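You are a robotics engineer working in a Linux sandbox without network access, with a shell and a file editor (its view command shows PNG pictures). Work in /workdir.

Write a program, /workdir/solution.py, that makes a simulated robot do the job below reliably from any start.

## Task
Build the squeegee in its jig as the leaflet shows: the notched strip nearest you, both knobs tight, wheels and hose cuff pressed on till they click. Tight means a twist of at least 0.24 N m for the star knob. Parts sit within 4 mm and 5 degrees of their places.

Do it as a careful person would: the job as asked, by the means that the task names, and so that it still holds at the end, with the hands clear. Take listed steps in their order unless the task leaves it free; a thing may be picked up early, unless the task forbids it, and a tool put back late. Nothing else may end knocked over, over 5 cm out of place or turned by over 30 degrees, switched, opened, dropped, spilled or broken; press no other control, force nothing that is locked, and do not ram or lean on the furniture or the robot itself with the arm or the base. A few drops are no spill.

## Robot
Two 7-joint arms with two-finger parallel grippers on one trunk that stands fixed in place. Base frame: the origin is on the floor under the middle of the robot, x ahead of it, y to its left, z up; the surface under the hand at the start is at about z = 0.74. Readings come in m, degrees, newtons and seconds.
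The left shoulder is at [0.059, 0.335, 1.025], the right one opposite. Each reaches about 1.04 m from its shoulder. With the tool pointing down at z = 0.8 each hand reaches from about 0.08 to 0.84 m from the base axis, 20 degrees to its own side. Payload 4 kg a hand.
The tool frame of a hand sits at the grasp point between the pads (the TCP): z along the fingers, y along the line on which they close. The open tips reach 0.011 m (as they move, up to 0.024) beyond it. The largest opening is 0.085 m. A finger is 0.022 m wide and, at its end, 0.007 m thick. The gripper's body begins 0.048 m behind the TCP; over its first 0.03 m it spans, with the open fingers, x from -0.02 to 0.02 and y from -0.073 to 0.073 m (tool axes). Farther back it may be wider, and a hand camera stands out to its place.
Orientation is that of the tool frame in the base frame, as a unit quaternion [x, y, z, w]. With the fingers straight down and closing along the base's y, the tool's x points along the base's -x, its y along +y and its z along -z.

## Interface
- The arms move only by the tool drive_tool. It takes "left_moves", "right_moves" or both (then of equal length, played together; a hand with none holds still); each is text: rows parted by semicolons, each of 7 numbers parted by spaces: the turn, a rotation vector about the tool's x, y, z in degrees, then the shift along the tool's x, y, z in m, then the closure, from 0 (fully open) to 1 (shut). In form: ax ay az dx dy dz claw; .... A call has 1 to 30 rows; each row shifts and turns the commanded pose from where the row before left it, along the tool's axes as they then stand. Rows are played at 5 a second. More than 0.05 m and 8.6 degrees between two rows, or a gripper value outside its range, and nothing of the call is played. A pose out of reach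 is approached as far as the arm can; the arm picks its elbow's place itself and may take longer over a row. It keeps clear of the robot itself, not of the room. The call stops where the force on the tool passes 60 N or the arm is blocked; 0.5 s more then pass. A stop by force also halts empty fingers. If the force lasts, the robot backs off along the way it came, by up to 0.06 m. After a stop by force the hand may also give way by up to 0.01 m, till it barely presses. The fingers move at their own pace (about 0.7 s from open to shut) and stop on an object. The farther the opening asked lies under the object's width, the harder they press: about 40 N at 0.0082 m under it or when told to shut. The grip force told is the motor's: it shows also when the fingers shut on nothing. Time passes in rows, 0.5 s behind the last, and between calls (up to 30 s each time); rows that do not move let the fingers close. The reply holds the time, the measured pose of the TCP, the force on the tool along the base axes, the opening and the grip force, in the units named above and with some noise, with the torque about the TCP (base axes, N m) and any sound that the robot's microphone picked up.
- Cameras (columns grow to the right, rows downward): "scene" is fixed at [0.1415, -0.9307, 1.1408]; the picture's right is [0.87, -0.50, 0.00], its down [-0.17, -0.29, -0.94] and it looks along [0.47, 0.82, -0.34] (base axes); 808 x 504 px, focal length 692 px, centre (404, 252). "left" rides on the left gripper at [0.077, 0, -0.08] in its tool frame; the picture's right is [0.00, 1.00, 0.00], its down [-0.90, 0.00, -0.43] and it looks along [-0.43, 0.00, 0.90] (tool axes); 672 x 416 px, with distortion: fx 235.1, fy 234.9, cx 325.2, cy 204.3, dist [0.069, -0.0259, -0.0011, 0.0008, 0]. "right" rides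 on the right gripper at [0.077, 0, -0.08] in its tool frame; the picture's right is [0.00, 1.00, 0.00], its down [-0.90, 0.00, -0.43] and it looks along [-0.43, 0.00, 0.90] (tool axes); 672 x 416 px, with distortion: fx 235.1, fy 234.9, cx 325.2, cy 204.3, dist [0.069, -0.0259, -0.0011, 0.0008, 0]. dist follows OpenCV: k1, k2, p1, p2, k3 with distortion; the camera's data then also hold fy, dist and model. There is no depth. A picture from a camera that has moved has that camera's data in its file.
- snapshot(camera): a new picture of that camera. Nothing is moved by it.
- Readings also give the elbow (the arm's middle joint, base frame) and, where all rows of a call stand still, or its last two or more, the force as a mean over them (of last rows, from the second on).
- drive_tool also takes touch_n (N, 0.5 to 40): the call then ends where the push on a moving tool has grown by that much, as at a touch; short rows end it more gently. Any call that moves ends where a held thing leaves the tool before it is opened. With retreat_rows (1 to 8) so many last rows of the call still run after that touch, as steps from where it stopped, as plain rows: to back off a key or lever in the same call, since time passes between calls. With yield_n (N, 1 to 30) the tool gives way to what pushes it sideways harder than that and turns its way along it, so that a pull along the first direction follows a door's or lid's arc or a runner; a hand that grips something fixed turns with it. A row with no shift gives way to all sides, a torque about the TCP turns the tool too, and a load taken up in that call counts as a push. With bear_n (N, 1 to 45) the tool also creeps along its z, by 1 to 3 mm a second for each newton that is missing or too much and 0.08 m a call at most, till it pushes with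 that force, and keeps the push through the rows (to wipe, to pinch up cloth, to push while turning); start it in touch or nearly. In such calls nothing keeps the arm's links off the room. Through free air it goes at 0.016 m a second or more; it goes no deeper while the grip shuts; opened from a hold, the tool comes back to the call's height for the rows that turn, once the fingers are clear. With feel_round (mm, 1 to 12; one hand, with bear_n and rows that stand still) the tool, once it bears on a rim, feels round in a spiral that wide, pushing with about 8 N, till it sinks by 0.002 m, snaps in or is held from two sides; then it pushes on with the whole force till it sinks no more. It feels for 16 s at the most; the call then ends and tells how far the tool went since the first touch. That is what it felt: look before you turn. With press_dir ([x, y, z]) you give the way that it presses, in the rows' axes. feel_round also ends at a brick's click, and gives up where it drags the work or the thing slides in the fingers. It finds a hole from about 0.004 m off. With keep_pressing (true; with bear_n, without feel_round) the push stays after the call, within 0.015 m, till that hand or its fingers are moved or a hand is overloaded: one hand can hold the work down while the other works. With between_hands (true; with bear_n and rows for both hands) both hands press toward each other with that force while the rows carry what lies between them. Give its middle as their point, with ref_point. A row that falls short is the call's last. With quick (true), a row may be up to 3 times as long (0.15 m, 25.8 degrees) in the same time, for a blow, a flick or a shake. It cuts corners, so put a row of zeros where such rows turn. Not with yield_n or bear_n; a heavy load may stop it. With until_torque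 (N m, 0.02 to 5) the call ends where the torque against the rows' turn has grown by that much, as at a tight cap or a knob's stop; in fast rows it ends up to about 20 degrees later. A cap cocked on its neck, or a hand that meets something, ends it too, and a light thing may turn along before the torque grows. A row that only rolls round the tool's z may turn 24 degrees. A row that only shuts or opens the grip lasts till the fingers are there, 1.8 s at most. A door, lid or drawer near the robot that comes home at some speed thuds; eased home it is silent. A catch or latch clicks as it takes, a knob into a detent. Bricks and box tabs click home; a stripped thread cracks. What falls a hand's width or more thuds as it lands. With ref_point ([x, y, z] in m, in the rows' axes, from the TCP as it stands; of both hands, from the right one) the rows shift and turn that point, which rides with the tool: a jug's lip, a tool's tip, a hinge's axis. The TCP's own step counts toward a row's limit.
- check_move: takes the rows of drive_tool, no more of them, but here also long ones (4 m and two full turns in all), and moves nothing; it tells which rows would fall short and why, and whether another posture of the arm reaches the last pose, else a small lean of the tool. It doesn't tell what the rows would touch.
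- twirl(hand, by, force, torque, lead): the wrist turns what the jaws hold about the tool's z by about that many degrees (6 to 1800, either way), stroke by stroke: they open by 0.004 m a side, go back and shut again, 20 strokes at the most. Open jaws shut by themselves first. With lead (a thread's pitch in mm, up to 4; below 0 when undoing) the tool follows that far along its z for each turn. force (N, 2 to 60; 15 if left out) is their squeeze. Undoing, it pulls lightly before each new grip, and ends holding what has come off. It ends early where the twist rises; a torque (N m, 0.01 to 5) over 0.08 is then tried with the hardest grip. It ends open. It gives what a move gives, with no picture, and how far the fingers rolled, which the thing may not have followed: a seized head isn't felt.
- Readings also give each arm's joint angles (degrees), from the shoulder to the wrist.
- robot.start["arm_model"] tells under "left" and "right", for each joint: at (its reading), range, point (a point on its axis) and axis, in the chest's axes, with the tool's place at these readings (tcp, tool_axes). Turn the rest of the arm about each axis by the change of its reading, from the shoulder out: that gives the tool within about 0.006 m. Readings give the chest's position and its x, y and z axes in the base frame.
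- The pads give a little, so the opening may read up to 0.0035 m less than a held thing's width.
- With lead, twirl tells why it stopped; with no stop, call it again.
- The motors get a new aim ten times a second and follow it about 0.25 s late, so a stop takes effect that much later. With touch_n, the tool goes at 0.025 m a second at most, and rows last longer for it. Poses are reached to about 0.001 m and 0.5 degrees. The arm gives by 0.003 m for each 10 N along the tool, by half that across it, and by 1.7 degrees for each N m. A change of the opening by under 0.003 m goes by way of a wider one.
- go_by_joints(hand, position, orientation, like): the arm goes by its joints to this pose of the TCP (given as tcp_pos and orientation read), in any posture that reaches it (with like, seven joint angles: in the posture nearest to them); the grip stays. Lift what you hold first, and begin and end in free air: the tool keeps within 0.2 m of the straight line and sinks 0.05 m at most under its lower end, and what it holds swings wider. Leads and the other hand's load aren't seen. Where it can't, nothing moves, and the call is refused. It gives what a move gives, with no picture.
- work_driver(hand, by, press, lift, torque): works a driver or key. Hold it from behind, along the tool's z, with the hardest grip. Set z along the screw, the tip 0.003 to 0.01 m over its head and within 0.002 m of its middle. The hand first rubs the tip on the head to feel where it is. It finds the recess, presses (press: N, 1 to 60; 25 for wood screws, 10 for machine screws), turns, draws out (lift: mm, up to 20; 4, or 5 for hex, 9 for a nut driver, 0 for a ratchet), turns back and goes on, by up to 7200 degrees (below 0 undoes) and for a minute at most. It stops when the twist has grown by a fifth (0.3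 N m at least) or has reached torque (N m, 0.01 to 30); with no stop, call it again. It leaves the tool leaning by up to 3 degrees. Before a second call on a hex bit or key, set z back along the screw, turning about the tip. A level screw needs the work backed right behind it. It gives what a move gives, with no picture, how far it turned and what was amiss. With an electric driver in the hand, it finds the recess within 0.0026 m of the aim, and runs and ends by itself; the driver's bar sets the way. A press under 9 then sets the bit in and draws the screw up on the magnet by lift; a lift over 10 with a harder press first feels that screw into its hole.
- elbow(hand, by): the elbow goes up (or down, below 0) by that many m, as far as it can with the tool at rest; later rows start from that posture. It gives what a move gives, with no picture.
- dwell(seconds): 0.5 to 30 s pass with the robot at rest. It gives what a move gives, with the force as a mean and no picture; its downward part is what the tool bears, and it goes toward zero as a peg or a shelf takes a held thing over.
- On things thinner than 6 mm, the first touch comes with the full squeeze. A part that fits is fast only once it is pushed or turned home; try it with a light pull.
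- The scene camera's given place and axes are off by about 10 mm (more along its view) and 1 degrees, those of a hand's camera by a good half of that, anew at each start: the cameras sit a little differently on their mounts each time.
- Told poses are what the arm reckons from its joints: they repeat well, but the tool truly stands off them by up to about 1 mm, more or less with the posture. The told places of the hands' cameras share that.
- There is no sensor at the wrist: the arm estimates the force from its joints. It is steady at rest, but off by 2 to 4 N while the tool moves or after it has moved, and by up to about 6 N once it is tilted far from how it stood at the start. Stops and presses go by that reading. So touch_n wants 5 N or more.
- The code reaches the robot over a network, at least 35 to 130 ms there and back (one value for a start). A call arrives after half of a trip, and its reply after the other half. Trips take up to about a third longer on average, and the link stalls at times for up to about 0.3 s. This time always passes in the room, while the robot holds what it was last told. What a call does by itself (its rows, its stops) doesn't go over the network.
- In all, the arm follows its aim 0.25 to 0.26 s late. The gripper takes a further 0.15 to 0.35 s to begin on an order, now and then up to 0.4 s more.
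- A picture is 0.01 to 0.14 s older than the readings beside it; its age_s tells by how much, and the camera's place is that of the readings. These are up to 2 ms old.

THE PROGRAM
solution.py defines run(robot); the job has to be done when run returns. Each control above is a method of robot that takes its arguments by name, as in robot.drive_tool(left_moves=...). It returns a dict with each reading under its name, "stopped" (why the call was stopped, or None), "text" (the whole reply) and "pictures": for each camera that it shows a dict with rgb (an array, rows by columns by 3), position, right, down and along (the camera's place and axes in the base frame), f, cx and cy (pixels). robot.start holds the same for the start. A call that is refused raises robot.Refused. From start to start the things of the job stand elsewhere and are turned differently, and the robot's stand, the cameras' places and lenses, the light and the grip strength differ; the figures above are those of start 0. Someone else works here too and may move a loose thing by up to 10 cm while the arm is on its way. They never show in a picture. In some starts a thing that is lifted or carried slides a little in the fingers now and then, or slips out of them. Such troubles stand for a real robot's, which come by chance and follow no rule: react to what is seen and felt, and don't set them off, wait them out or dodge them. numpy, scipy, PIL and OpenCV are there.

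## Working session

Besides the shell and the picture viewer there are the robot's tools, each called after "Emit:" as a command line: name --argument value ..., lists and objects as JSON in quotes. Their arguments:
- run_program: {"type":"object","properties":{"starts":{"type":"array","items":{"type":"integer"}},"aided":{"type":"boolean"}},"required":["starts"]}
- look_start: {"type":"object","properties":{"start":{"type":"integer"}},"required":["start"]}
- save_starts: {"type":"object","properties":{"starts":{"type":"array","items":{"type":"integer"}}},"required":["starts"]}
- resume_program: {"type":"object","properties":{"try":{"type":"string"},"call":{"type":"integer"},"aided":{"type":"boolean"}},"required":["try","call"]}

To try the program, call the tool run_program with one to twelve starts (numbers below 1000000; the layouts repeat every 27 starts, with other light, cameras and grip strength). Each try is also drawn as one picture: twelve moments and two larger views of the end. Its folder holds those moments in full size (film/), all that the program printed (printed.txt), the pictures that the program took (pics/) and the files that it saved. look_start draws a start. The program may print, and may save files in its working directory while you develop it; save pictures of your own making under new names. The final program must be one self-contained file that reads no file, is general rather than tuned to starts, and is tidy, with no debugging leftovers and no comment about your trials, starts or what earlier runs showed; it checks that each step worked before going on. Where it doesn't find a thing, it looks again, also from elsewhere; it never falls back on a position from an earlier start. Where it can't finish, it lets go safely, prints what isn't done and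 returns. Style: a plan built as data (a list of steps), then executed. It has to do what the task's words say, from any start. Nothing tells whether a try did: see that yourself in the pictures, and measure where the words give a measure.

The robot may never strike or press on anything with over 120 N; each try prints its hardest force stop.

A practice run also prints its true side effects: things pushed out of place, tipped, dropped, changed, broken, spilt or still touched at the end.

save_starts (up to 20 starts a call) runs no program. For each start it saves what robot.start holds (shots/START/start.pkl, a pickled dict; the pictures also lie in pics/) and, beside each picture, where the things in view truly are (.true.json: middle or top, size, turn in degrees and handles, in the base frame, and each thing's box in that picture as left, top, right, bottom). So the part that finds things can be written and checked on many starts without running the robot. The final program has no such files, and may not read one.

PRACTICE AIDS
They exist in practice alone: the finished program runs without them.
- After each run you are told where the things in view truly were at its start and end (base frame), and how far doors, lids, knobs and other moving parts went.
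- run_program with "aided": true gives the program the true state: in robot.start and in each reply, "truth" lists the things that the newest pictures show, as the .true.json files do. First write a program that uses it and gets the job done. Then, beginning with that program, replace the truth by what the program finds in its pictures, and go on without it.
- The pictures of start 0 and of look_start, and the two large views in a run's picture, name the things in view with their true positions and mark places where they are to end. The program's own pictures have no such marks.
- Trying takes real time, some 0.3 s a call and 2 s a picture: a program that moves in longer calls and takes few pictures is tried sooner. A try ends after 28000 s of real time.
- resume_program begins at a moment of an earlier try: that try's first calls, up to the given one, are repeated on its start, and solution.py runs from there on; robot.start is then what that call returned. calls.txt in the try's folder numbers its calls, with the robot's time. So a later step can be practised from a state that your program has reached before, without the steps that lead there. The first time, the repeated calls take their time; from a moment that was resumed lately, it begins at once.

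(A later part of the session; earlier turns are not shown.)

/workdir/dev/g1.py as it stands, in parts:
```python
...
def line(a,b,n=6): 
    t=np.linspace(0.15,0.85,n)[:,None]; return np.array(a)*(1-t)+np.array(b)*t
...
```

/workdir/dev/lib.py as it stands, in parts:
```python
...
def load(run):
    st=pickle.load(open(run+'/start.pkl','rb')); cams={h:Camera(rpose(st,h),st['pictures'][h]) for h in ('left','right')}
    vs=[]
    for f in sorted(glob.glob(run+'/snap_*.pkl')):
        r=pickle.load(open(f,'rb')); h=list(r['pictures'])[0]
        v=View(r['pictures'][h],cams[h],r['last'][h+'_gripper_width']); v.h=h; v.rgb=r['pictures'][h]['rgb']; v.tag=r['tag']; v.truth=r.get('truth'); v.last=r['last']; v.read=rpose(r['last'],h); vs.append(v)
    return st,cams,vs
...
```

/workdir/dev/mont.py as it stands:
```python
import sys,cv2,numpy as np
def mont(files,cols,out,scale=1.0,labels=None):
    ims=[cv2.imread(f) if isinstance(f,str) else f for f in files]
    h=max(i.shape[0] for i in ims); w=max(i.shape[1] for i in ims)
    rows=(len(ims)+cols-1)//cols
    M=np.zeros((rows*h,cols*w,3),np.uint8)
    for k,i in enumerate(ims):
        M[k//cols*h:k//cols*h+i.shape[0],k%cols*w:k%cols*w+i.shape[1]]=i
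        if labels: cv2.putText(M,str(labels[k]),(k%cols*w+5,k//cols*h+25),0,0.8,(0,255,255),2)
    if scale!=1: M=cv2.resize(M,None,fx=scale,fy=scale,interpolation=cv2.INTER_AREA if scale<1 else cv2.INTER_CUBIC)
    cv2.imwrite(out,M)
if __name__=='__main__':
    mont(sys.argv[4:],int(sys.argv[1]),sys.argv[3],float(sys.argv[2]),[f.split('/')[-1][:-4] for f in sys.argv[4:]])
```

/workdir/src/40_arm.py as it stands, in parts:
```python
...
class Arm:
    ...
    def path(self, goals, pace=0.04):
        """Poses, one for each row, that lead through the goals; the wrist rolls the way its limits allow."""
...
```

```bash
cd /workdir && cat src/40_arm.py dev/hook.py dev/c1.py dev/lib.py dev/t4.py
```

```text
# ---------------------------------------------------------------- arms

UPPER_ARM, FOREARM, HAND = 0.4208, 0.3143, 0.3095
SHUT = 0.0


class Arm:
    """One arm with its gripper and camera."""

    def __init__(self, robot, name):
        self.robot, self.name = robot, name
        self.side = 1 if name == "left" else -1
        self.shoulder = np.array([0.059, 0.335 * self.side, 1.025])
        self.read(robot.start)
        self.aim = self.pose
        self.opening = WIDEST
        self.camera = Camera(self.pose, robot.start["pictures"][name])
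        self.held, self.in_hand = None, None

    def read(self, reply):
        self.reply = reply
        self.pose = shift(*reply[self.name + "_tcp_pos"])
        self.pose[:3, :3] = Rotation.from_quat(reply[self.name + "_orientation"]).as_matrix()
        self.width = reply[self.name + "_gripper_width"]
        self.force = np.array(reply[self.name + "_contact_force"])

    def snapshot(self):
        picture = self.robot.snapshot(camera=self.name)["pictures"][self.name]
        view = View(picture, self.camera, self.width)
        self.pose = view.tool
        return view

    def posture(self, poses):
        """For tool poses: wrist roll, heading of the arm, and how awkward they are (inf: out of reach)."""
        x, y, z, position = (poses[..., :3, i] for i in range(4))
        wrist = position - HAND * z - self.shoulder
        span = norm(wrist, axis=-1)
        heading = np.radians(bearing(wrist))
        bend = np.arccos(np.clip((span ** 2 + FOREARM ** 2 - UPPER_ARM ** 2) / (2 * span * FOREARM), -1, 1))
        slope = np.arcsin(wrist[..., 2] / span) - bend
        forearm = np.stack([np.cos(slope) * np.cos(heading), np.cos(slope) * np.sin(heading), np.sin(slope)], -1)
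        hinge = np.cross(forearm, z)
        roll = np.degrees(np.arctan2((hinge * x).sum(-1), -(hinge * y).sum(-1)))
        bent_down = hinge[..., 1] * np.cos(heading) - hinge[..., 0] * np.sin(heading)
        fine = ((norm(wrist[..., :2], axis=-1) > 0.2) & (span > 0.27) & (span < 0.718) & (abs(roll) < 162)
                & (bent_down > 0.15) & (angle_between(forearm, z) < 112) & (wrist[..., 0] > 0.08))
        strain = np.maximum(span - 0.67, 0) / 0.03 + np.maximum(abs(roll) - 110, 0) / 50
        return roll, np.degrees(heading), np.where(fine, strain, np.inf)

    def path(self, goals, pace=0.04):
        """Poses, one for each row, that lead through the goals; the wrist rolls the way its limits allow."""
        here = tool_coordinates(self.aim)
        forearm = self.pose[:3, 3] - HAND * self.pose[:3, 2] - self.reply[self.name + "_elbow"]
        roll, heading = -self.side * self.reply[self.name + "_joint angles"][6], bearing(forearm)
        poses = []
        for goal in goals:
            there = tool_coordinates(goal)
            new_roll, new_heading, _ = self.posture(goal)
            twist = new_roll - roll + wrap(new_heading - heading)
            there[3] = here[3] + twist + wrap(there[3] - here[3] - twist)
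            change = there - here
            rows = int(max(norm(change[:3]) / pace, (abs(change[3]) + norm(change[4:])) / 8.0)) + 1
            steps = (here + change * row / rows for row in range(1, rows + 1))
            poses += [tool_pose(step[:3], step[3], step[4:]) for step in steps]
            here, roll, heading = there, new_roll, new_heading
        return poses

    def play(self, poses, pressing=False, **guards):
        """Drives through the poses. Gives what stopped the arm, or None."""
        claw = np.clip(1 - self.opening / WIDEST, 0, 1)
        for first in range(0, len(poses), 30):
            rows = []
            for pose in poses[first:first + 30]:
                step = inv(self.aim) @ pose
                rows.append(" ".join("%.5f" % n for n in (*rotation_vector(step), *step[:3, 3], claw)))
                self.aim = pose
            self.read(self.robot.drive_tool(**{self.name + "_moves": "; ".join(rows)}, **guards))
            if self.reply["stopped"] or "bear_n" in guards:
                self.aim = self.pose
                return self.reply["stopped"]
        if not pressing:
            miss = offset(self.aim, self.pose)
            self.aim = nudged(self.aim, miss * (abs(miss) > PLAY))
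        return None

    def go(self, *goals, pace=0.04, **guards):
        return self.play(self.path(goals, pace), **guards)

    def settle(self, goal):
        """Goes to a near goal as exactly as the arm can."""
        for _ in range(3):
            self.go(goal, pace=0.01)
            if (abs(offset(goal, self.pose)) <= PLAY).all():
                return

    def grip(self, opening):
        self.opening = opening
        self.play([self.aim], pressing=True)


PLAY = np.array([0.65 * MM] * 3 + [0.32] * 3)


# ---- dev hooks
import pickle, time
np.set_printoptions(precision=4, suppress=True, linewidth=170)
class Spy:
    def __init__(s, robot):
        s.r = robot; s.start = robot.start; s.n = 0; s.last = robot.start; s.Refused = robot.Refused; s.truth = {}; s.calls = 0; s.tag = ''
        pickle.dump(robot.start, open('start.pkl', 'wb')); s.note(robot.start)
    def note(s, r):
        s.now = r.get('truth') or []
    def __getattr__(s, k):
        f = getattr(s.r, k)
        def g(**a):
            r = f(**a); s.calls += 1
            if k == 'snapshot':
                s.n += 1; s.note(r)
                pickle.dump(dict(r, last={k: v for k, v in s.last.items() if k != 'pictures'}, tag=s.tag), open('snap_%03d.pkl' % s.n, 'wb'))
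            elif k != 'check_move':
                s.last = r
                ex = [l for l in r['text'].split('\n') if not l.startswith(('left_', 'right_', 'chest', 't:', 'left joints', 'right joints'))]
                if ex or r['stopped']: print('   [%d %s t=%s]' % (s.calls, k, r['t']), r['stopped'], ex)
            return r
        return g
def run(robot):
    robot=Spy(robot)
    arms=[Arm(robot,'left'),Arm(robot,'right')]
    seen={}
    def note():
        for t in robot.now: seen[(t['name'],tuple(np.round(t['centre'],2)))]=t
    note()
    def go(a,T):
        ro,he,st=a.posture(T); a.go(T)
        p=a.pose; v=a.snapshot(); note()
    def park(a): a.go(tool_pose((0.36,0.5*a.side,1.08),90*a.side+20*a.side))
    def aim(a,t,d,tw,lean,al,be=0):
        R=tool_pose((0,0,0),tw,lean); ray=R[:3,:3]@unit(np.array([-np.tan(np.radians(al)),np.tan(np.radians(be)),1]))
        return shift(*(t-d*ray-R[:3,:3]@[.077,0,-.08]))@R
    for a in arms: park(a)
    for a in arms:
        s=a.side; robot.tag='survey'
        for p,tw in (((.56,.36),90),((.54,.16),90),((.50,-.02),90),((.60,.28),180),((.60,.40),270),((.56,.16),250)):
            go(a,tool_pose((p[0],p[1]*s,1.07),tw*s))
        park(a)
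    fr=[t for t in seen.values() if 'frame' in t['name']][0]; lf=[t for t in seen.values() if 'leaflet' in t['name']][0]
    c=np.array([fr['centre'][0]+0.06,fr['centre'][1],0.76])
    for a in arms:
        s=a.side; robot.tag='jig'
        for tw,lean,al,be in ((180,(0,0),15,0),(180,(0,20),0,0),(130,(0,0),0,0),(60,(0,0),5,0),(230,(0,0),5,0)):
            for e in (0,.03,.06,.09,.12,.15):
                T=shift(-e*.8,e*.6*s,0)@aim(a,c,0.24,tw*s,lean,al,be)
                if np.isfinite(a.posture(T)[2]): go(a,T); break
        robot.tag='parts'
        for t in list(seen.values()):
            if ('strip' in t['name'] and 'rack' not in t['name'] and s==1) or ('cover' in t['name'] and s==-1):
                c2=np.array(t['centre']); 
                for lean,al in (((0,0),20),((0,20),-5)):
                    cands=[shift(-e,0,0)@aim(a,c2,0.22,t['yaw']+k,lean,al) for k in (90,-90) for e in (0,.04,.08,.12)]
                    cands=[T for T in cands if np.isfinite(a.posture(T)[2]) and (T[0,3]<lf['centre'][0]-0.14 or abs(T[1,3]-lf['centre'][1])>0.33)]
                    if cands: go(a,cands[0])
        park(a)
    pickle.dump(list(seen.values()),open('truth.pkl','wb'))
import sys,pickle,glob,time,json
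sys.path.insert(0,'/workdir/dev')
exec(''.join(open(f).read() for f in sorted(glob.glob('/workdir/src/[1-3]*.py'))))
from mont import mont
np.set_printoptions(precision=3,suppress=True,linewidth=170)
K=np.array([1e3]*3+[1]*3)
def rpose(r,h):
    T=shift(*r[h+'_tcp_pos']); T[:3,:3]=Rotation.from_quat(r[h+'_orientation']).as_matrix(); return T
def load(run):
    st=pickle.load(open(run+'/start.pkl','rb')); cams={h:Camera(rpose(st,h),st['pictures'][h]) for h in ('left','right')}
    vs=[]
    for f in sorted(glob.glob(run+'/snap_*.pkl')):
        r=pickle.load(open(f,'rb')); h=list(r['pictures'])[0]
        v=View(r['pictures'][h],cams[h],r['last'][h+'_gripper_width']); v.h=h; v.rgb=r['pictures'][h]['rgb']; v.tag=r['tag']; v.truth=r.get('truth'); v.last=r['last']; v.read=rpose(r['last'],h); vs.append(v)
    return st,cams,vs
def draw(v,things,scene=(),scale=2,crop=False,mask=False):
    im=cv2.resize(v.rgb[:,:,::-1],None,fx=scale,fy=scale,interpolation=cv2.INTER_CUBIC); allp=[]
    if mask: im[cv2.resize(v.camera.mask(v.opening),None,fx=scale,fy=scale)==0,2]+=60
    for t in things:
        try: i,w,_=visible_edges(v,t,scene); P=t.shape.edges[0][i]
        except ValueError: P=t.shape.skin
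        uv=(v.project(carry(t.pose,P))+.5)*scale-.5; allp.append(uv)
        for p in uv: cv2.circle(im,(int(p[0]*16),int(p[1]*16)),14,(255,0,255),-1,cv2.LINE_AA,4)
    if crop:
        uv=np.vstack(allp)
        if len(uv): a=np.maximum(uv.min(0)-25,0).astype(int); b=(uv.max(0)+25).astype(int); im=im[a[1]:b[1],a[0]:b[0]]
    return im
RUNS=['runs/012_start2']+sorted(glob.glob('runs/013_*'),key=lambda s:int(s.split('start')[1]))
from lib import *
import sys
NAMES={'frame':(FRAME,'frame'),'cover':(COVER,'cover'),'notched':(NOTCHED,'notched'),'plain':(PLAIN,'plain'),'cuff':(CUFF,'cuff'),'knob1':(KNOB,'knob'),'knob2':(KNOB,'knob'),'wheel1':(WHEEL,'wheel'),'wheel2':(WHEEL,'wheel')}
out={}
for run in (RUNS if len(sys.argv)<2 else [r for r in RUNS if r.split('start')[1] in sys.argv[1:]]):
    st,cams,vs=load(run); sv=[v for v in vs if v.tag=='survey']; t=time.time()
    truth=[x for v in vs for x in v.truth or []]
    for h,c in cams.items(): balance_colours(c,[v for v in sv if v.camera is c])
    ch=Chart(sv); T={}
    for n,sh in (('jig',JIG),('frame',FRAME),('cover',COVER)):
        T[n]=Thing(n,sh,ch.search(LOOKS[sh][0][0],1)[0][1])
    S=list(T.values()); sl={x:ON_TABLE for x in S}
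    s=fit(sv,sl,S,reaches=(20,20,15,15,10,10,7,5,3,2),cameras=list(cams.values()))
    s=fit(sv+[v for v in vs if v.tag=='jig'],sl,S,reaches=(3,2,1),cameras=list(cams.values()))
    ch=Chart(sv); b=ch.search(LEAFLET_FOOT,2); lf=Thing('leaflet',LEAFLET,b[0][1]@LEAFLET_LEAN); S.append(lf); T['leaflet']=lf
    tl=[x for x in truth if x['name']=='leaflet']
    print(run,np.array(list(s.values())),'leaflet',[round(x[0],2) for x in b],(carry(inv(b[0][1]),tl[0]['centre'])*1e3).round() if tl else '',round(wrap(bearing(b[0][1][:3,0])-tl[0]['yaw']),1) if tl else '')
    line=''
    for n,(sh,key) in NAMES.items():
        if n not in T: T[n]=Thing(n,sh); a=find(T[n],ch,S); S.append(T[n])
        else: a=s[T[n]]
        x=T[n]; tt=min((y for y in truth if key in y['name']),key=lambda y:norm(x.middle-y['centre']))
        line+=' %s %.2f %s'%(n,a,((x.middle-tt['centre'])*1e3).round().astype(int))
        if sh in (NOTCHED,PLAIN): line+=' z%s tilt%d'%(x.pose[2,:3].round(2),tt['tilt'])
    print('    ',line,round(time.time()-t))
    out[run]=({h:(c.mount,c.gain) for h,c in cams.items()},{n:x.pose for n,x in T.items()})
pickle.dump(out,open('dev/t4.pkl','wb'))
```

View /workdir/start0/pics/000_scene.png

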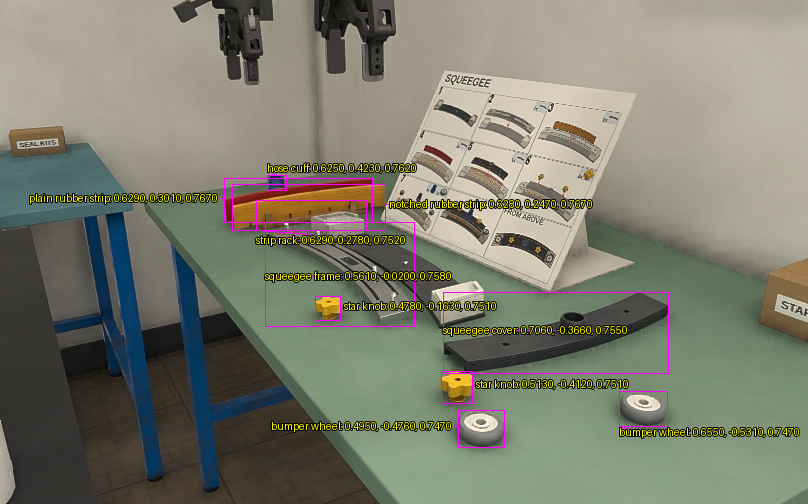

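```bash
cd /workdir && cat dev/tab.py; ls shots/0 shots/0/pics; cat shots/0/pics/*scene*.true.json | head -c 5000; echo; cat dev/e7.py dev/e8.py; cat dev/mont.py
```

```text
import json,sys,glob,pickle
for s in range(0,30):
    T={}
    for c in ['scene','left','right']:
        for t in json.load(open(f'shots/{s}/pics/000_{c}.true.json'))['things']:
            T[(t['name'],tuple(t['centre']))]=t
    st=pickle.load(open(f'shots/{s}/start.pkl','rb'))
    print('==',s,st['left_tcp_pos'],st['right_tcp_pos'],st['pictures']['scene']['position'])
    for k in sorted(T):
        t=T[k]; print('  ',t['name'],t['centre'],t['size'],t['yaw'],t['tilt'],t['foot_top_z'], {a:b for a,b in t.items() if a not in ('name','centre','size','yaw','tilt','foot_top_z','box')} or '')
shots/0:
pics
start.pkl

shots/0/pics:
000_left.json
000_left.png
000_left.true.json
000_right.json
000_right.png
000_right.true.json
000_scene.json
000_scene.png
000_scene.true.json
{"time_s": 0.0, "things": [{"name": "squeegee frame", "centre": [0.561, -0.02, 0.758], "size": [0.4, 0.086, 0.036], "yaw": -88.0, "tilt": 0, "foot_top_z": [0.74, 0.776], "box": [265, 222, 414, 326]}, {"name": "notched rubber strip", "centre": [0.628, 0.247, 0.767], "size": [0.3, 0.028, 0.043], "yaw": -1.0, "tilt": 0, "foot_top_z": [0.746, 0.789], "box": [232, 184, 385, 230]}, {"name": "plain rubber strip", "centre": [0.629, 0.301, 0.767], "size": [0.3, 0.028, 0.043], "yaw": -1.0, "tilt": 0, "foot_top_z": [0.746, 0.789], "box": [224, 178, 372, 222]}, {"name": "squeegee cover", "centre": [0.706, -0.366, 0.755], "size": [0.31, 0.073, 0.031], "yaw": 177.0, "tilt": 0, "foot_top_z": [0.74, 0.771], "box": [443, 292, 668, 373]}, {"name": "star knob", "centre": [0.478, -0.163, 0.751], "size": [0.032, 0.033, 0.023], "yaw": 83.0, "tilt": 0, "foot_top_z":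 [0.74, 0.763], "box": [315, 296, 340, 320]}, {"name": "star knob", "centre": [0.513, -0.412, 0.751], "size": [0.032, 0.033, 0.023], "yaw": -2.0, "tilt": 0, "foot_top_z": [0.74, 0.763], "box": [441, 371, 472, 403]}, {"name": "bumper wheel", "centre": [0.655, -0.531, 0.747], "size": [0.044, 0.044, 0.014], "yaw": 150.0, "tilt": 0, "foot_top_z": [0.74, 0.754], "box": [619, 391, 667, 426]}, {"name": "bumper wheel", "centre": [0.495, -0.476, 0.747], "size": [0.044, 0.044, 0.014], "yaw": -94.0, "tilt": 0, "foot_top_z": [0.74, 0.754], "box": [458, 410, 504, 447]}, {"name": "hose cuff", "centre": [0.625, 0.423, 0.762], "size": [0.041, 0.041, 0.044], "yaw": -50.0, "tilt": 0, "foot_top_z": [0.74, 0.784], "box": [267, 175, 286, 190]}, {"name": "strip rack", "centre": [0.629, 0.278, 0.752], "size": [0.21, 0.104, 0.024], "yaw": -1.0, "tilt": 0, "foot_top_z": [0.74, 0.764], "box": [256, 200, 366, 230]}]}
def sag(x): return -(0.6-np.sqrt(0.36-x*x))
def run(robot):
    b=B(robot)
    J=np.array([0.60523,-0.01042,0.74]); ja=-90.06
    def jp(x,y,z): return J+Rz(ja)@np.array([x,sag(x)+y,z])
    def rep(h,tag):
        L=b.last; print('>>',tag,L[h+'_tcp_pos'],'w',L[h+'_gripper_width'],L[h+'_grasp_force'],'F',L[h+'_contact_force'],'M',L[h+'_moment'],[l for l in L['text'].split('\n') if not l.startswith(('left_','right_','chest','t:'))])
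    def down(h,d,n=8,**k):
        b.drive(h,[[0,0,0,0,0,d/n,b.claw[h]]]*n,**k); rep(h,'down')
    def cl(w): return 1-w/0.0853
    def pick(h,p,psi,w):
        b.go(h,[p[0],p[1],0.88],psi,claw=cl(w)); b.go(h,[p[0],p[1],p[2]+0.03],psi); b.go(h,p,psi,step=0.01); b.grip(h,1); rep(h,'grip'); b.snap(h)
        b.go(h,[p[0],p[1],0.86],psi,step=0.02); rep(h,'lift')
    def rel(h,w,psi):
        b.grip(h,cl(w)); p=b.pose(h)[0]; b.go(h,[p[0],p[1],0.9],psi,step=0.02); b.snap(h)
        print([(t['name'],t['centre'],t['yaw'],t['tilt'],t['foot_top_z']) for t in robot.snapshot(camera=h)['truth']['things']] if 0 else '')
    b.psi={'left':(90,0,0),'right':(-60,0,0)}
    
    h='right'
    def tr():
        r=robot.snapshot(camera=h); print('TRUTH',[(t['name'],t['centre'],t['yaw'],t['tilt'],t['foot_top_z']) for t in r['truth'] if abs(t['centre'][1])<0.22 and t['centre'][0]<0.64] if isinstance(r['truth'],list) else r['truth'])
    p,R=b.pose(h); psi=np.degrees(np.arctan2(-R[1,0],-R[0,0])); psi=psi-360 if psi>0 else psi
    b.psi[h]=(psi,0,0); print(psi)
    b.claw[h]=cl(0.0477)
    b.last=robot.dwell(seconds=1); rep(h,'idle')
    b.grip(h,1); rep(h,'grip')
    for i in range(10):
        b.drive(h,[[0,0,1,0,0,0,1]]*3+[[0]*6+[1]]*3); L=b.last; print(i,L[h+'_moment'],L[h+'_gripper_width'],L[h+'_joint angles'][6],[l for l in L['text'].split('\n') if not l.startswith(('left_','right','chest','t:'))])
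        if i%3==0: tr()
    b.grip(h,cl(0.05)); rep(h,'open'); tr()
    b.go(h,b.pose(h)[0]+[0,0,0.06],psi+30)
    pick(h,[0.65555,-0.10496,0.765],-180,0.056)
    b.go(h,jp(0.179,0,0.13),-90); b.snap(h); b.go(h,jp(0.179,0,0.098),-90,step=0.01); b.go(h,jp(0.179,0,0.098),-90)
    for i in range(16):
        down(h,0.002,1)
        if b.last[h+'_contact_force'][2]>35 or 'click' in b.last['text']: break
    tr(); down(h,0.002,1); rel(h,0.056,-90); tr()
    b.go(h,[0.45,-0.4,1.0],-60)
    h='left'
    pick(h,[0.39415,0.44249,0.74+0.025+0.0232],90,0.055)
    b.go(h,jp(0,0,0.16),90); b.snap(h); b.go(h,jp(0,0,0.128),90,step=0.01); b.go(h,jp(0,0,0.128),90)
    for i in range(16):
        down(h,0.002,1)
        if b.last[h+'_contact_force'][2]>35 or 'click' in b.last['text']: break
    tr(); down(h,0.002,1); rel(h,0.056,90); tr()
def sag(x): return -(0.6-np.sqrt(0.36-x*x))
def run(robot):
    b=B(robot)
    J=np.array([0.60523,-0.01042,0.74]); ja=-90.06
    def jp(x,y,z): return J+Rz(ja)@np.array([x,sag(x)+y,z])
    def rep(h,tag):
        L=b.last; print('>>',tag,L[h+'_tcp_pos'],'w',L[h+'_gripper_width'],L[h+'_grasp_force'],'F',L[h+'_contact_force'],'M',L[h+'_moment'],[l for l in L['text'].split('\n') if not l.startswith(('left_','right_','chest','t:'))])
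    def down(h,d,n=8,**k):
        b.drive(h,[[0,0,0,0,0,d/n,b.claw[h]]]*n,**k); rep(h,'down')
    def cl(w): return 1-w/0.0853
    def pick(h,p,psi,w):
        b.go(h,[p[0],p[1],0.88],psi,claw=cl(w)); b.go(h,[p[0],p[1],p[2]+0.03],psi); b.go(h,p,psi,step=0.01); b.grip(h,1); rep(h,'grip'); b.snap(h)
        b.go(h,[p[0],p[1],0.86],psi,step=0.02); rep(h,'lift')
    def rel(h,w,psi):
        b.grip(h,cl(w)); p=b.pose(h)[0]; b.go(h,[p[0],p[1],0.9],psi,step=0.02); b.snap(h)
        print([(t['name'],t['centre'],t['yaw'],t['tilt'],t['foot_top_z']) for t in robot.snapshot(camera=h)['truth']['things']] if 0 else '')
    b.psi={'left':(90,0,0),'right':(-60,0,0)}
    
    h='right'
    def tr():
        r=robot.snapshot(camera=h); print('TRUTH',[(t['name'],t['centre'],t['yaw'],t['tilt'],t['foot_top_z']) for t in r['truth'] if abs(t['centre'][1])<0.22 and t['centre'][0]<0.64] if isinstance(r['truth'],list) else r['truth'])
    p,R=b.pose(h); psi=np.degrees(np.arctan2(-R[1,0],-R[0,0])); psi=psi-360 if psi>0 else psi
    b.psi[h]=(psi,0,0); print(psi)
    b.claw[h]=cl(0.0477)
    b.go(h,b.pose(h)[0]+[0,0,0.06],psi+30)
    pick(h,[0.65555,-0.10496,0.765],-180,0.056)
    b.go(h,jp(0.179,0,0.13),-90); b.snap(h); b.go(h,jp(0.179,0,0.098),-90,step=0.01); b.go(h,jp(0.179,0,0.098),-90)
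    for i in range(16):
        down(h,0.002,1)
        if b.last[h+'_contact_force'][2]>35 or 'click' in b.last['text']: break
    tr(); down(h,0.002,1); rel(h,0.056,-90); tr()
    b.go(h,[0.45,-0.4,1.0],-60)
    h='left'
    pick(h,[0.39415,0.44249,0.74+0.025+0.0232],90,0.055)
    b.go(h,jp(0,0,0.16),90); b.snap(h); b.go(h,jp(0,0,0.128),90,step=0.01); b.go(h,jp(0,0,0.128),90)
    for i in range(16):
        down(h,0.002,1)
        if b.last[h+'_contact_force'][2]>35 or 'click' in b.last['text']: break
    tr(); down(h,0.002,1); rel(h,0.056,90); tr()
import sys,cv2,numpy as np
def mont(files,cols,out,scale=1.0,labels=None):
    ims=[cv2.imread(f) if isinstance(f,str) else f for f in files]
    h=max(i.shape[0] for i in ims); w=max(i.shape[1] for i in ims)
    rows=(len(ims)+cols-1)//cols
    M=np.zeros((rows*h,cols*w,3),np.uint8)
    for k,i in enumerate(ims):
        M[k//cols*h:k//cols*h+i.shape[0],k%cols*w:k%cols*w+i.shape[1]]=i
        if labels: cv2.putText(M,str(labels[k]),(k%cols*w+5,k//cols*h+25),0,0.8,(0,255,255),2)
    if scale!=1: M=cv2.resize(M,None,fx=scale,fy=scale,interpolation=cv2.INTER_AREA if scale<1 else cv2.INTER_CUBIC)
    cv2.imwrite(out,M)
if __name__=='__main__':
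    mont(sys.argv[4:],int(sys.argv[1]),sys.argv[3],float(sys.argv[2]),[f.split('/')[-1][:-4] for f in sys.argv[4:]])
```

```bash
cd /workdir && cat > dev/plan_view.py <<'EOF'
import json,sys,pickle,cv2,numpy as np
sys.path.insert(0,'dev'); from mont import mont
COL={'frame':(200,200,200),'notched':(0,200,255),'plain':(0,0,255),'cover':(60,60,60),'knob':(0,255,255),'wheel':(255,255,255),'cuff':(255,80,0),'rack':(40,90,140),'leaflet':(255,200,255),'jig':(0,0,0)}
ims=[];labs=[]
for s in range(27):
    T={}
    for ss in (s,s+27):
        for c in ['scene','left','right']:
            try:
                for t in json.load(open(f'shots/{ss}/pics/000_{c}.true.json'))['things']: T[(t['name'],tuple(t['centre']))]=t
            except FileNotFoundError: pass
    im=np.full((220,440,3),(110,150,110),np.uint8); k=300
    px=lambda p:(int(220-p[1]*k),int(220-(p[0]-0.25)*k))
    for x in (0.4,0.6,0.8): cv2.line(im,px((x,-1)),px((x,1)),(100,135,100))
    for y in (-.6,-.4,-.2,0,.2,.4,.6): cv2.line(im,px((0,y)),px((1,y)),(100,135,100))
    for t in T.values():
        col=next((v for kk,v in COL.items() if kk in t['name'].replace('strip rack','rack')),(255,0,255))
        a=np.radians(t['yaw']); R=np.array([[np.cos(a),-np.sin(a)],[np.sin(a),np.cos(a)]]); sx,sy=t['size'][:2]
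        if 'rubber' in t['name'] and t['tilt']>45: sy=0.043
        if t['name'].split()[-1] in('frame','cover','strip') and t['tilt']<45:
            xs=np.linspace(-sx/2,sx/2,15); sg=np.sqrt(.36-xs**2)-.6; w=sy-(-sg.min()); mid=sy/2-w/2
            P=np.r_[np.c_[xs,sg+mid+w/2],np.c_[xs,sg+mid-w/2][::-1]]
        else: P=np.array([[-sx,-sy],[sx,-sy],[sx,sy],[-sx,sy]])/2
        P=P@R.T+t['centre'][:2]
        cv2.polylines(im,[np.array([px(p) for p in P])],True,col,1,cv2.LINE_AA)
    cv2.rectangle(im,(0,0),(439,219),(0,0,0)); ims.append(im); labs.append(s)
mont(ims,4,'dev/m.png',1.0,labs)
EOF
python3 dev/plan_view.py; python3 - <<'EOF'
import json,glob,collections
c=collections.Counter()
for f in glob.glob('/workdir/shots/*/pics/*.true.json'):
    for t in json.load(open(f))['things']: c[t['name']]+=1
print(c)
EOF
```

```text
Counter({'star knob': 240, 'bumper wheel': 240, 'squeegee frame': 120, 'notched rubber strip': 120, 'plain rubber strip': 120, 'squeegee cover': 120, 'hose cuff': 120, 'strip rack': 111, 'leaflet': 54, 'star knobs carton': 3})
```

View /workdir/dev/m.png

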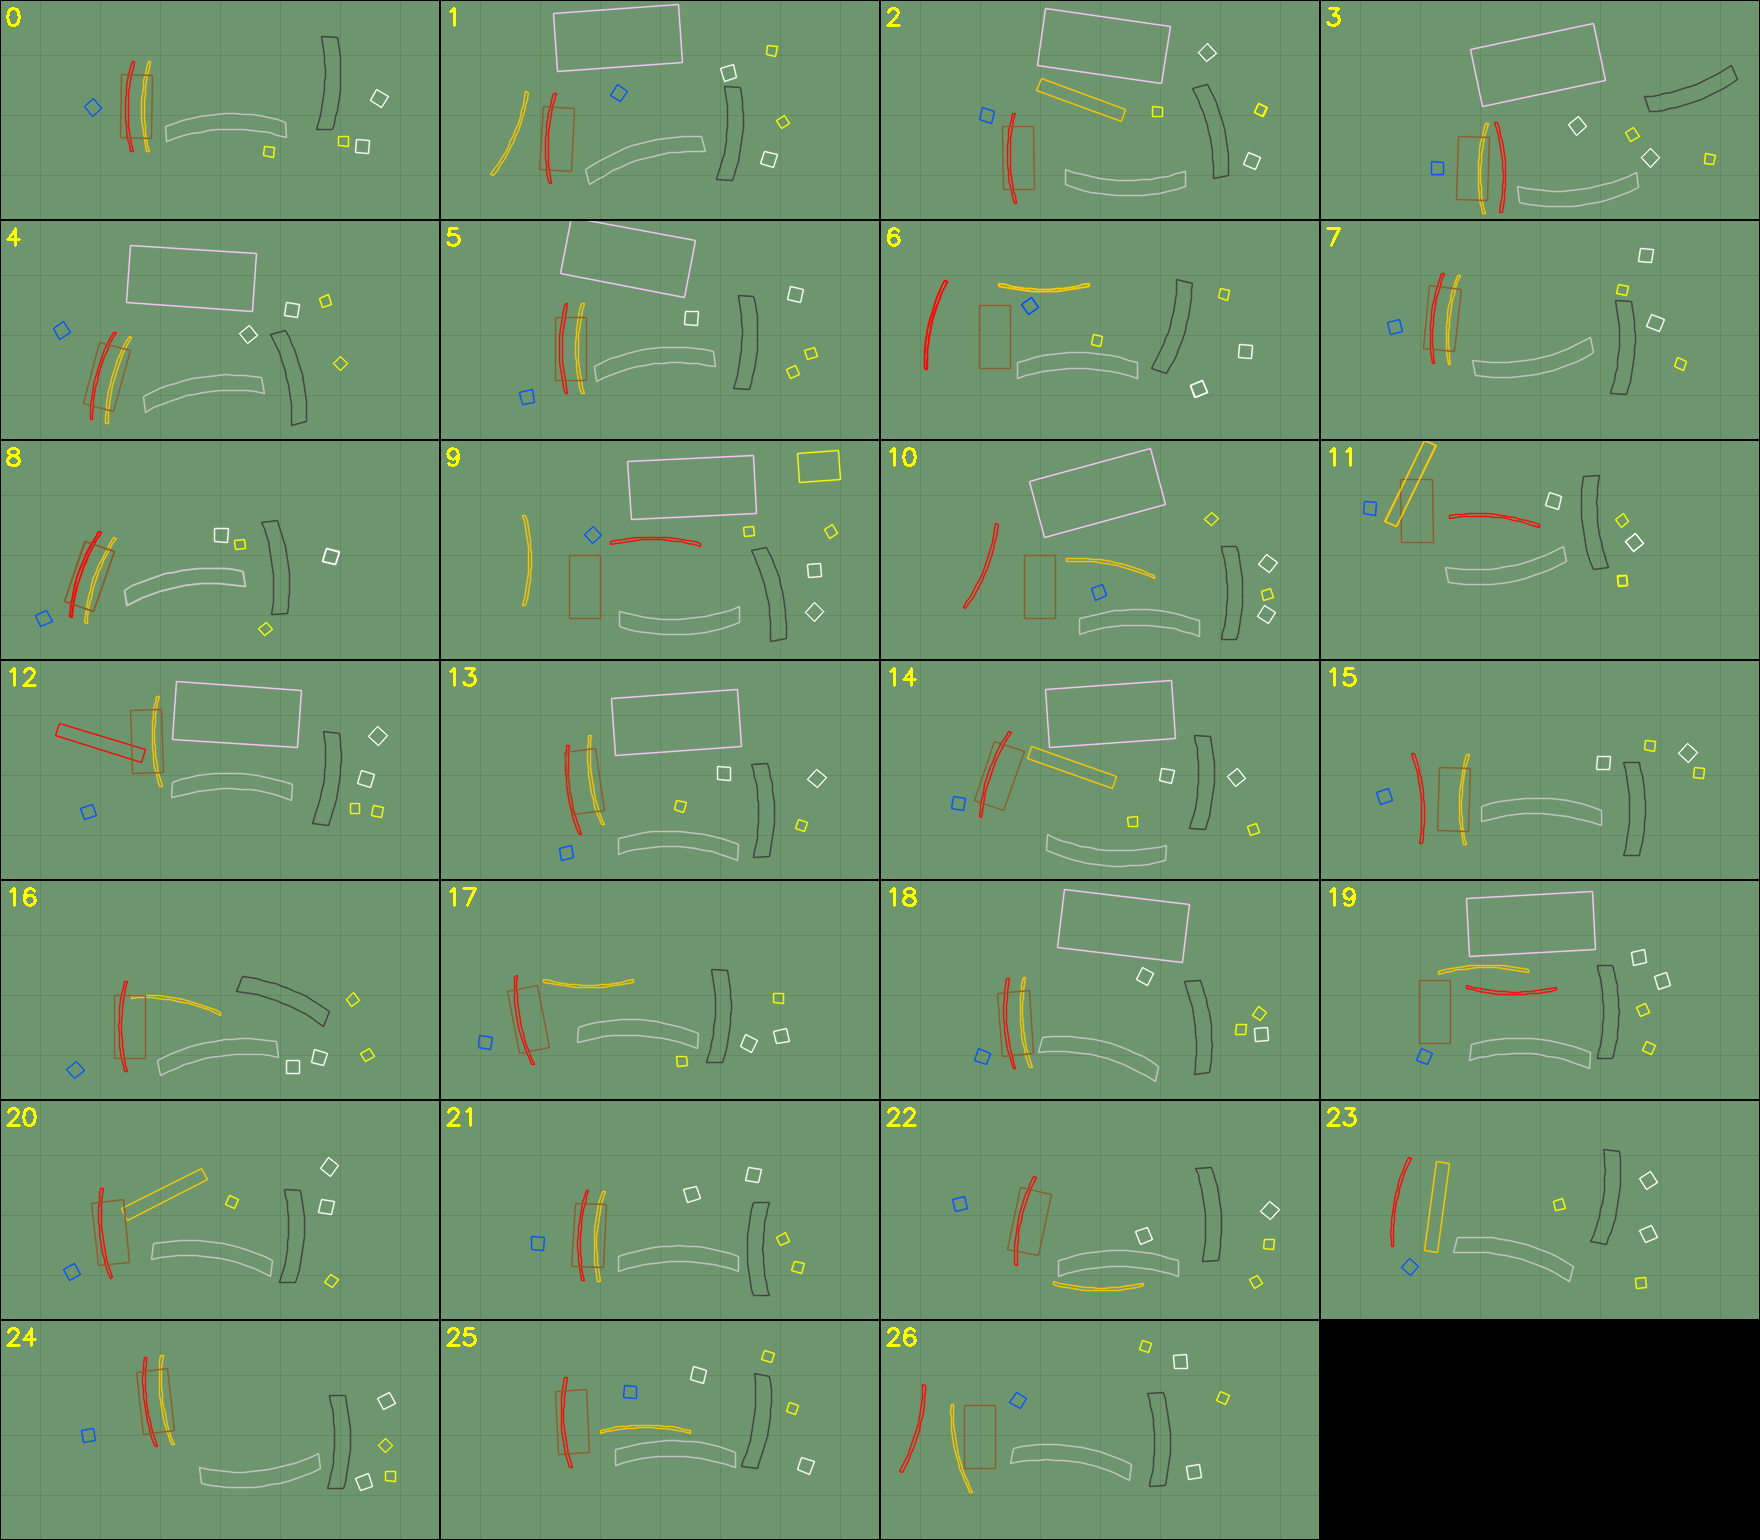

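```bash
cd /workdir && grep -h -i -E "twirl|rose|heard|stop|touch|feel|sank" runs/00[6-9]_start5/printed.txt runs/01[01]_start5/printed.txt | cut -c1-420 | awk '!s[substr($0,1,60)]++' | head -40; ls runs/011_start5; tail -30 runs/010_start5/calls.txt | cut -c1-200
```

```text
STOP stopped in row 16 (left hand): the force on the tool changed by as much as was asked; the commanded pose now lies on the row's line, as far along as the tool got
touch 0 0.0851 [550.4  500.7  751.     0.08  -0.08  -0.16] [-0.6, -0.1, 1.4]
STOP stopped in row 12 (left hand): the force on the tool changed by as much as was asked; the commanded pose now lies on the row's line, as far along as the tool got
touch 0.2 0.0684 [549.4  499.1  756.7    0.     0.16  -0.08] [-0.3, 0.9, 1.7]
STOP stopped in row 10 (left hand): the force on the tool changed by as much as was asked; the commanded pose now lies on the row's line, as far along as the tool got
touch 0.4 0.0511 [550.3  500.1  760.8    0.     0.16  -0.08] [0.0, -0.1, -0.7]
STOP stopped in row 9 (left hand): the force on the tool changed by as much as was asked; the commanded pose now lies on the row's line, as far along as the tool got
touch 0.6 0.0344 [549.7  500.   763.2    0.     0.16  -0.08] [-1.8, 0.4, 0.4]
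touch 0.8 0.0173 [549.6  499.7  764.2   -0.08  -0.24   0.16] [0.4, 1.8, 1.2]
STOP stopped in row 8 (left hand): the force on the tool changed by as much as was asked; the commanded pose now lies on the row's line, as far along as the tool got
touch 0.95 0.0044 [550.3  499.7  764.2   -0.    -0.16   0.16] [-0.2, 1.0, -0.8]
>> down [0.6049, -0.0105, 0.7934] w 0.0524 21.7 F [-1.3, 0.4, -4.5] M [-0.05, -0.23, 0.13] ["left joints allow a turn about the tool's z of: [140.0, -260.0]", "stopped in row 8 (left hand): the force on the tool changed by as much as was asked; the commanded pose now lies on the row's line, as far along as the tool got"]
>> down [0.591, -0.0107, 0.8256] w 0.0097 21.9 F [2.5, -1.1, 1.1] M [0.13, 0.01, 0.06] ["left joints allow a turn about the tool's z of: [140.0, -260.0]", "stopped in row 10 (left hand): the force on the tool changed by as much as was asked; the commanded pose now lies on the row's line, as far along as the tool got"]
STOP stopped in row 3 (left hand): the force on the tool changed by as much as was asked; the commanded pose now lies on the row's line, as far along as the tool got
>> down [0.6213, -0.0106, 0.844] w 0.0091 21.6 F [0.1, 0.5, 1.2] M [-0.01, -0.12, 0.03] ["left joints allow a turn about the tool's z of: [130.0, -250.0]", "stopped in row 3 (left hand): the force on the tool changed by as much as was asked; the commanded pose now lies on the row's line, as far along as the tool got"]
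STOP stopped in row 3 (right hand): the force on the tool changed by as much as was asked; the commanded pose now lies on the row's line, as far along as the tool got
>> down [0.6053, -0.0104, 0.8228] w 0.0524 21.5 F [-0.2, 1.8, 2.0] M [-0.45, 0.0, -0.12] ["right joints allow a turn about the tool's z of: [250.0, -140.0]", "stopped in row 3 (right hand): the force on the tool changed by as much as was asked; the commanded pose now lies on the row's line, as far along as the tool got"]
STOP stopped in row 9 (right hand): the force on the tool changed by as much as was asked; the commanded pose now lies on the row's line, as far along as the tool got
>> down [0.6054, -0.0105, 0.8056] w 0.0524 21.1 F [-2.2, 1.6, 2.8] M [-0.22, -0.35, -0.25] ["right joints allow a turn about the tool's z of: [260.0, -140.0]", "stopped in row 9 (right hand): the force on the tool changed by as much as was asked; the commanded pose now lies on the row's line, as far along as the tool got"]
STOP stopped in row 6 (right hand): the force on the tool changed by as much as was asked; the commanded pose now lies on the row's line, as far along as the tool got
>> down [0.5978, -0.1045, 0.8384] w 0.0315 21.6 F [-1.1, 1.4, 1.5] M [-0.16, 0.01, -0.05] ["right joints allow a turn about the tool's z of: [270.0, -140.0]", "stopped in row 6 (right hand): the force on the tool changed by as much as was asked; the commanded pose now lies on the row's line, as far along as the tool got"]
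>> feel [0.5977, -0.1026, 0.8355] w 0.0315 21.8 F [-8.5, 4.7, 8.8] M [-0.21, -0.01, -0.03] ["right joints allow a turn about the tool's z of: [270.0, -140.0]", 'the right tool went since the first touch: [0.0001, 0.0018, -0.003]']
>> twirl [0.5981, -0.1041, 0.8339] w 0.0477 0.1 F [-1.1, 0.6, 1.0] M [-0.09, -0.18, -0.12] ['fingers rolled: 970.0', 'strokes: 6']
>> twirl [0.5983, -0.1046, 0.8339] w 0.0477 0.0 F [0.4, 1.7, 0.8] M [-0.29, 0.02, 0.0] ['fingers rolled: 720.0', 'strokes: 5']
>> twirl [0.5973, -0.1023, 0.8348] w 0.0477 0.0 F [-0.8, 1.6, 0.7] M [-0.24, -0.2, 0.01] ['fingers rolled: 486.0', 'strokes: 6', 'stopped: the twist at the wrist rose to the torque asked for']
>> down [0.5781, -0.1897, 0.8098] w 0.0441 21.7 F [-1.9, 0.0, 3.9] M [-0.05, -0.05, -0.01] ["right joints allow a turn about the tool's z of: [290.0, -140.0]", 'heard: snap']
>> down [0.6059, -0.01, 0.8465] w 0.0329 22.0 F [2.4, 2.5, 4.5] M [-0.11, 0.22, 0.13] ["left joints allow a turn about the tool's z of: [140.0, -260.0]", 'heard: snap']
calls.txt
film
film.png
pics
printed.txt
snap_001_right.pkl
snap_002_right.pkl
snap_003_right.pkl
snap_004_left.pkl
snap_005_left.pkl
snap_006_left.pkl
solution.py
38 55.0 s snapshot
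39 56.2 s drive_tool
40 56.9 s drive_tool
41 58.7 s drive_tool
42 75.8 s drive_tool
43 75.9 s snapshot
44 143.1 s twirl
45 143.2 s snapshot
46 203.6 s twirl
47 203.6 s snapshot
48 268.4 s twirl
49 268.4 s snapshot
50 270.0 s dwell
51 271.9 s drive_tool
52 273.6 s drive_tool
53 273.6 s snapshot
54 275.4 s drive_tool
55 277.1 s drive_tool
56 278.9 s drive_tool
57 278.9 s snapshot
58 280.7 s drive_tool
59 282.4 s drive_tool
60 284.2 s drive_tool
61 284.2 s snapshot
62 286.0 s drive_tool
63 287.7 s drive_tool
64 289.4 s drive_tool
65 289.5 s snapshot
66 290.7 s drive_tool
67 290.7 s snapshot
```

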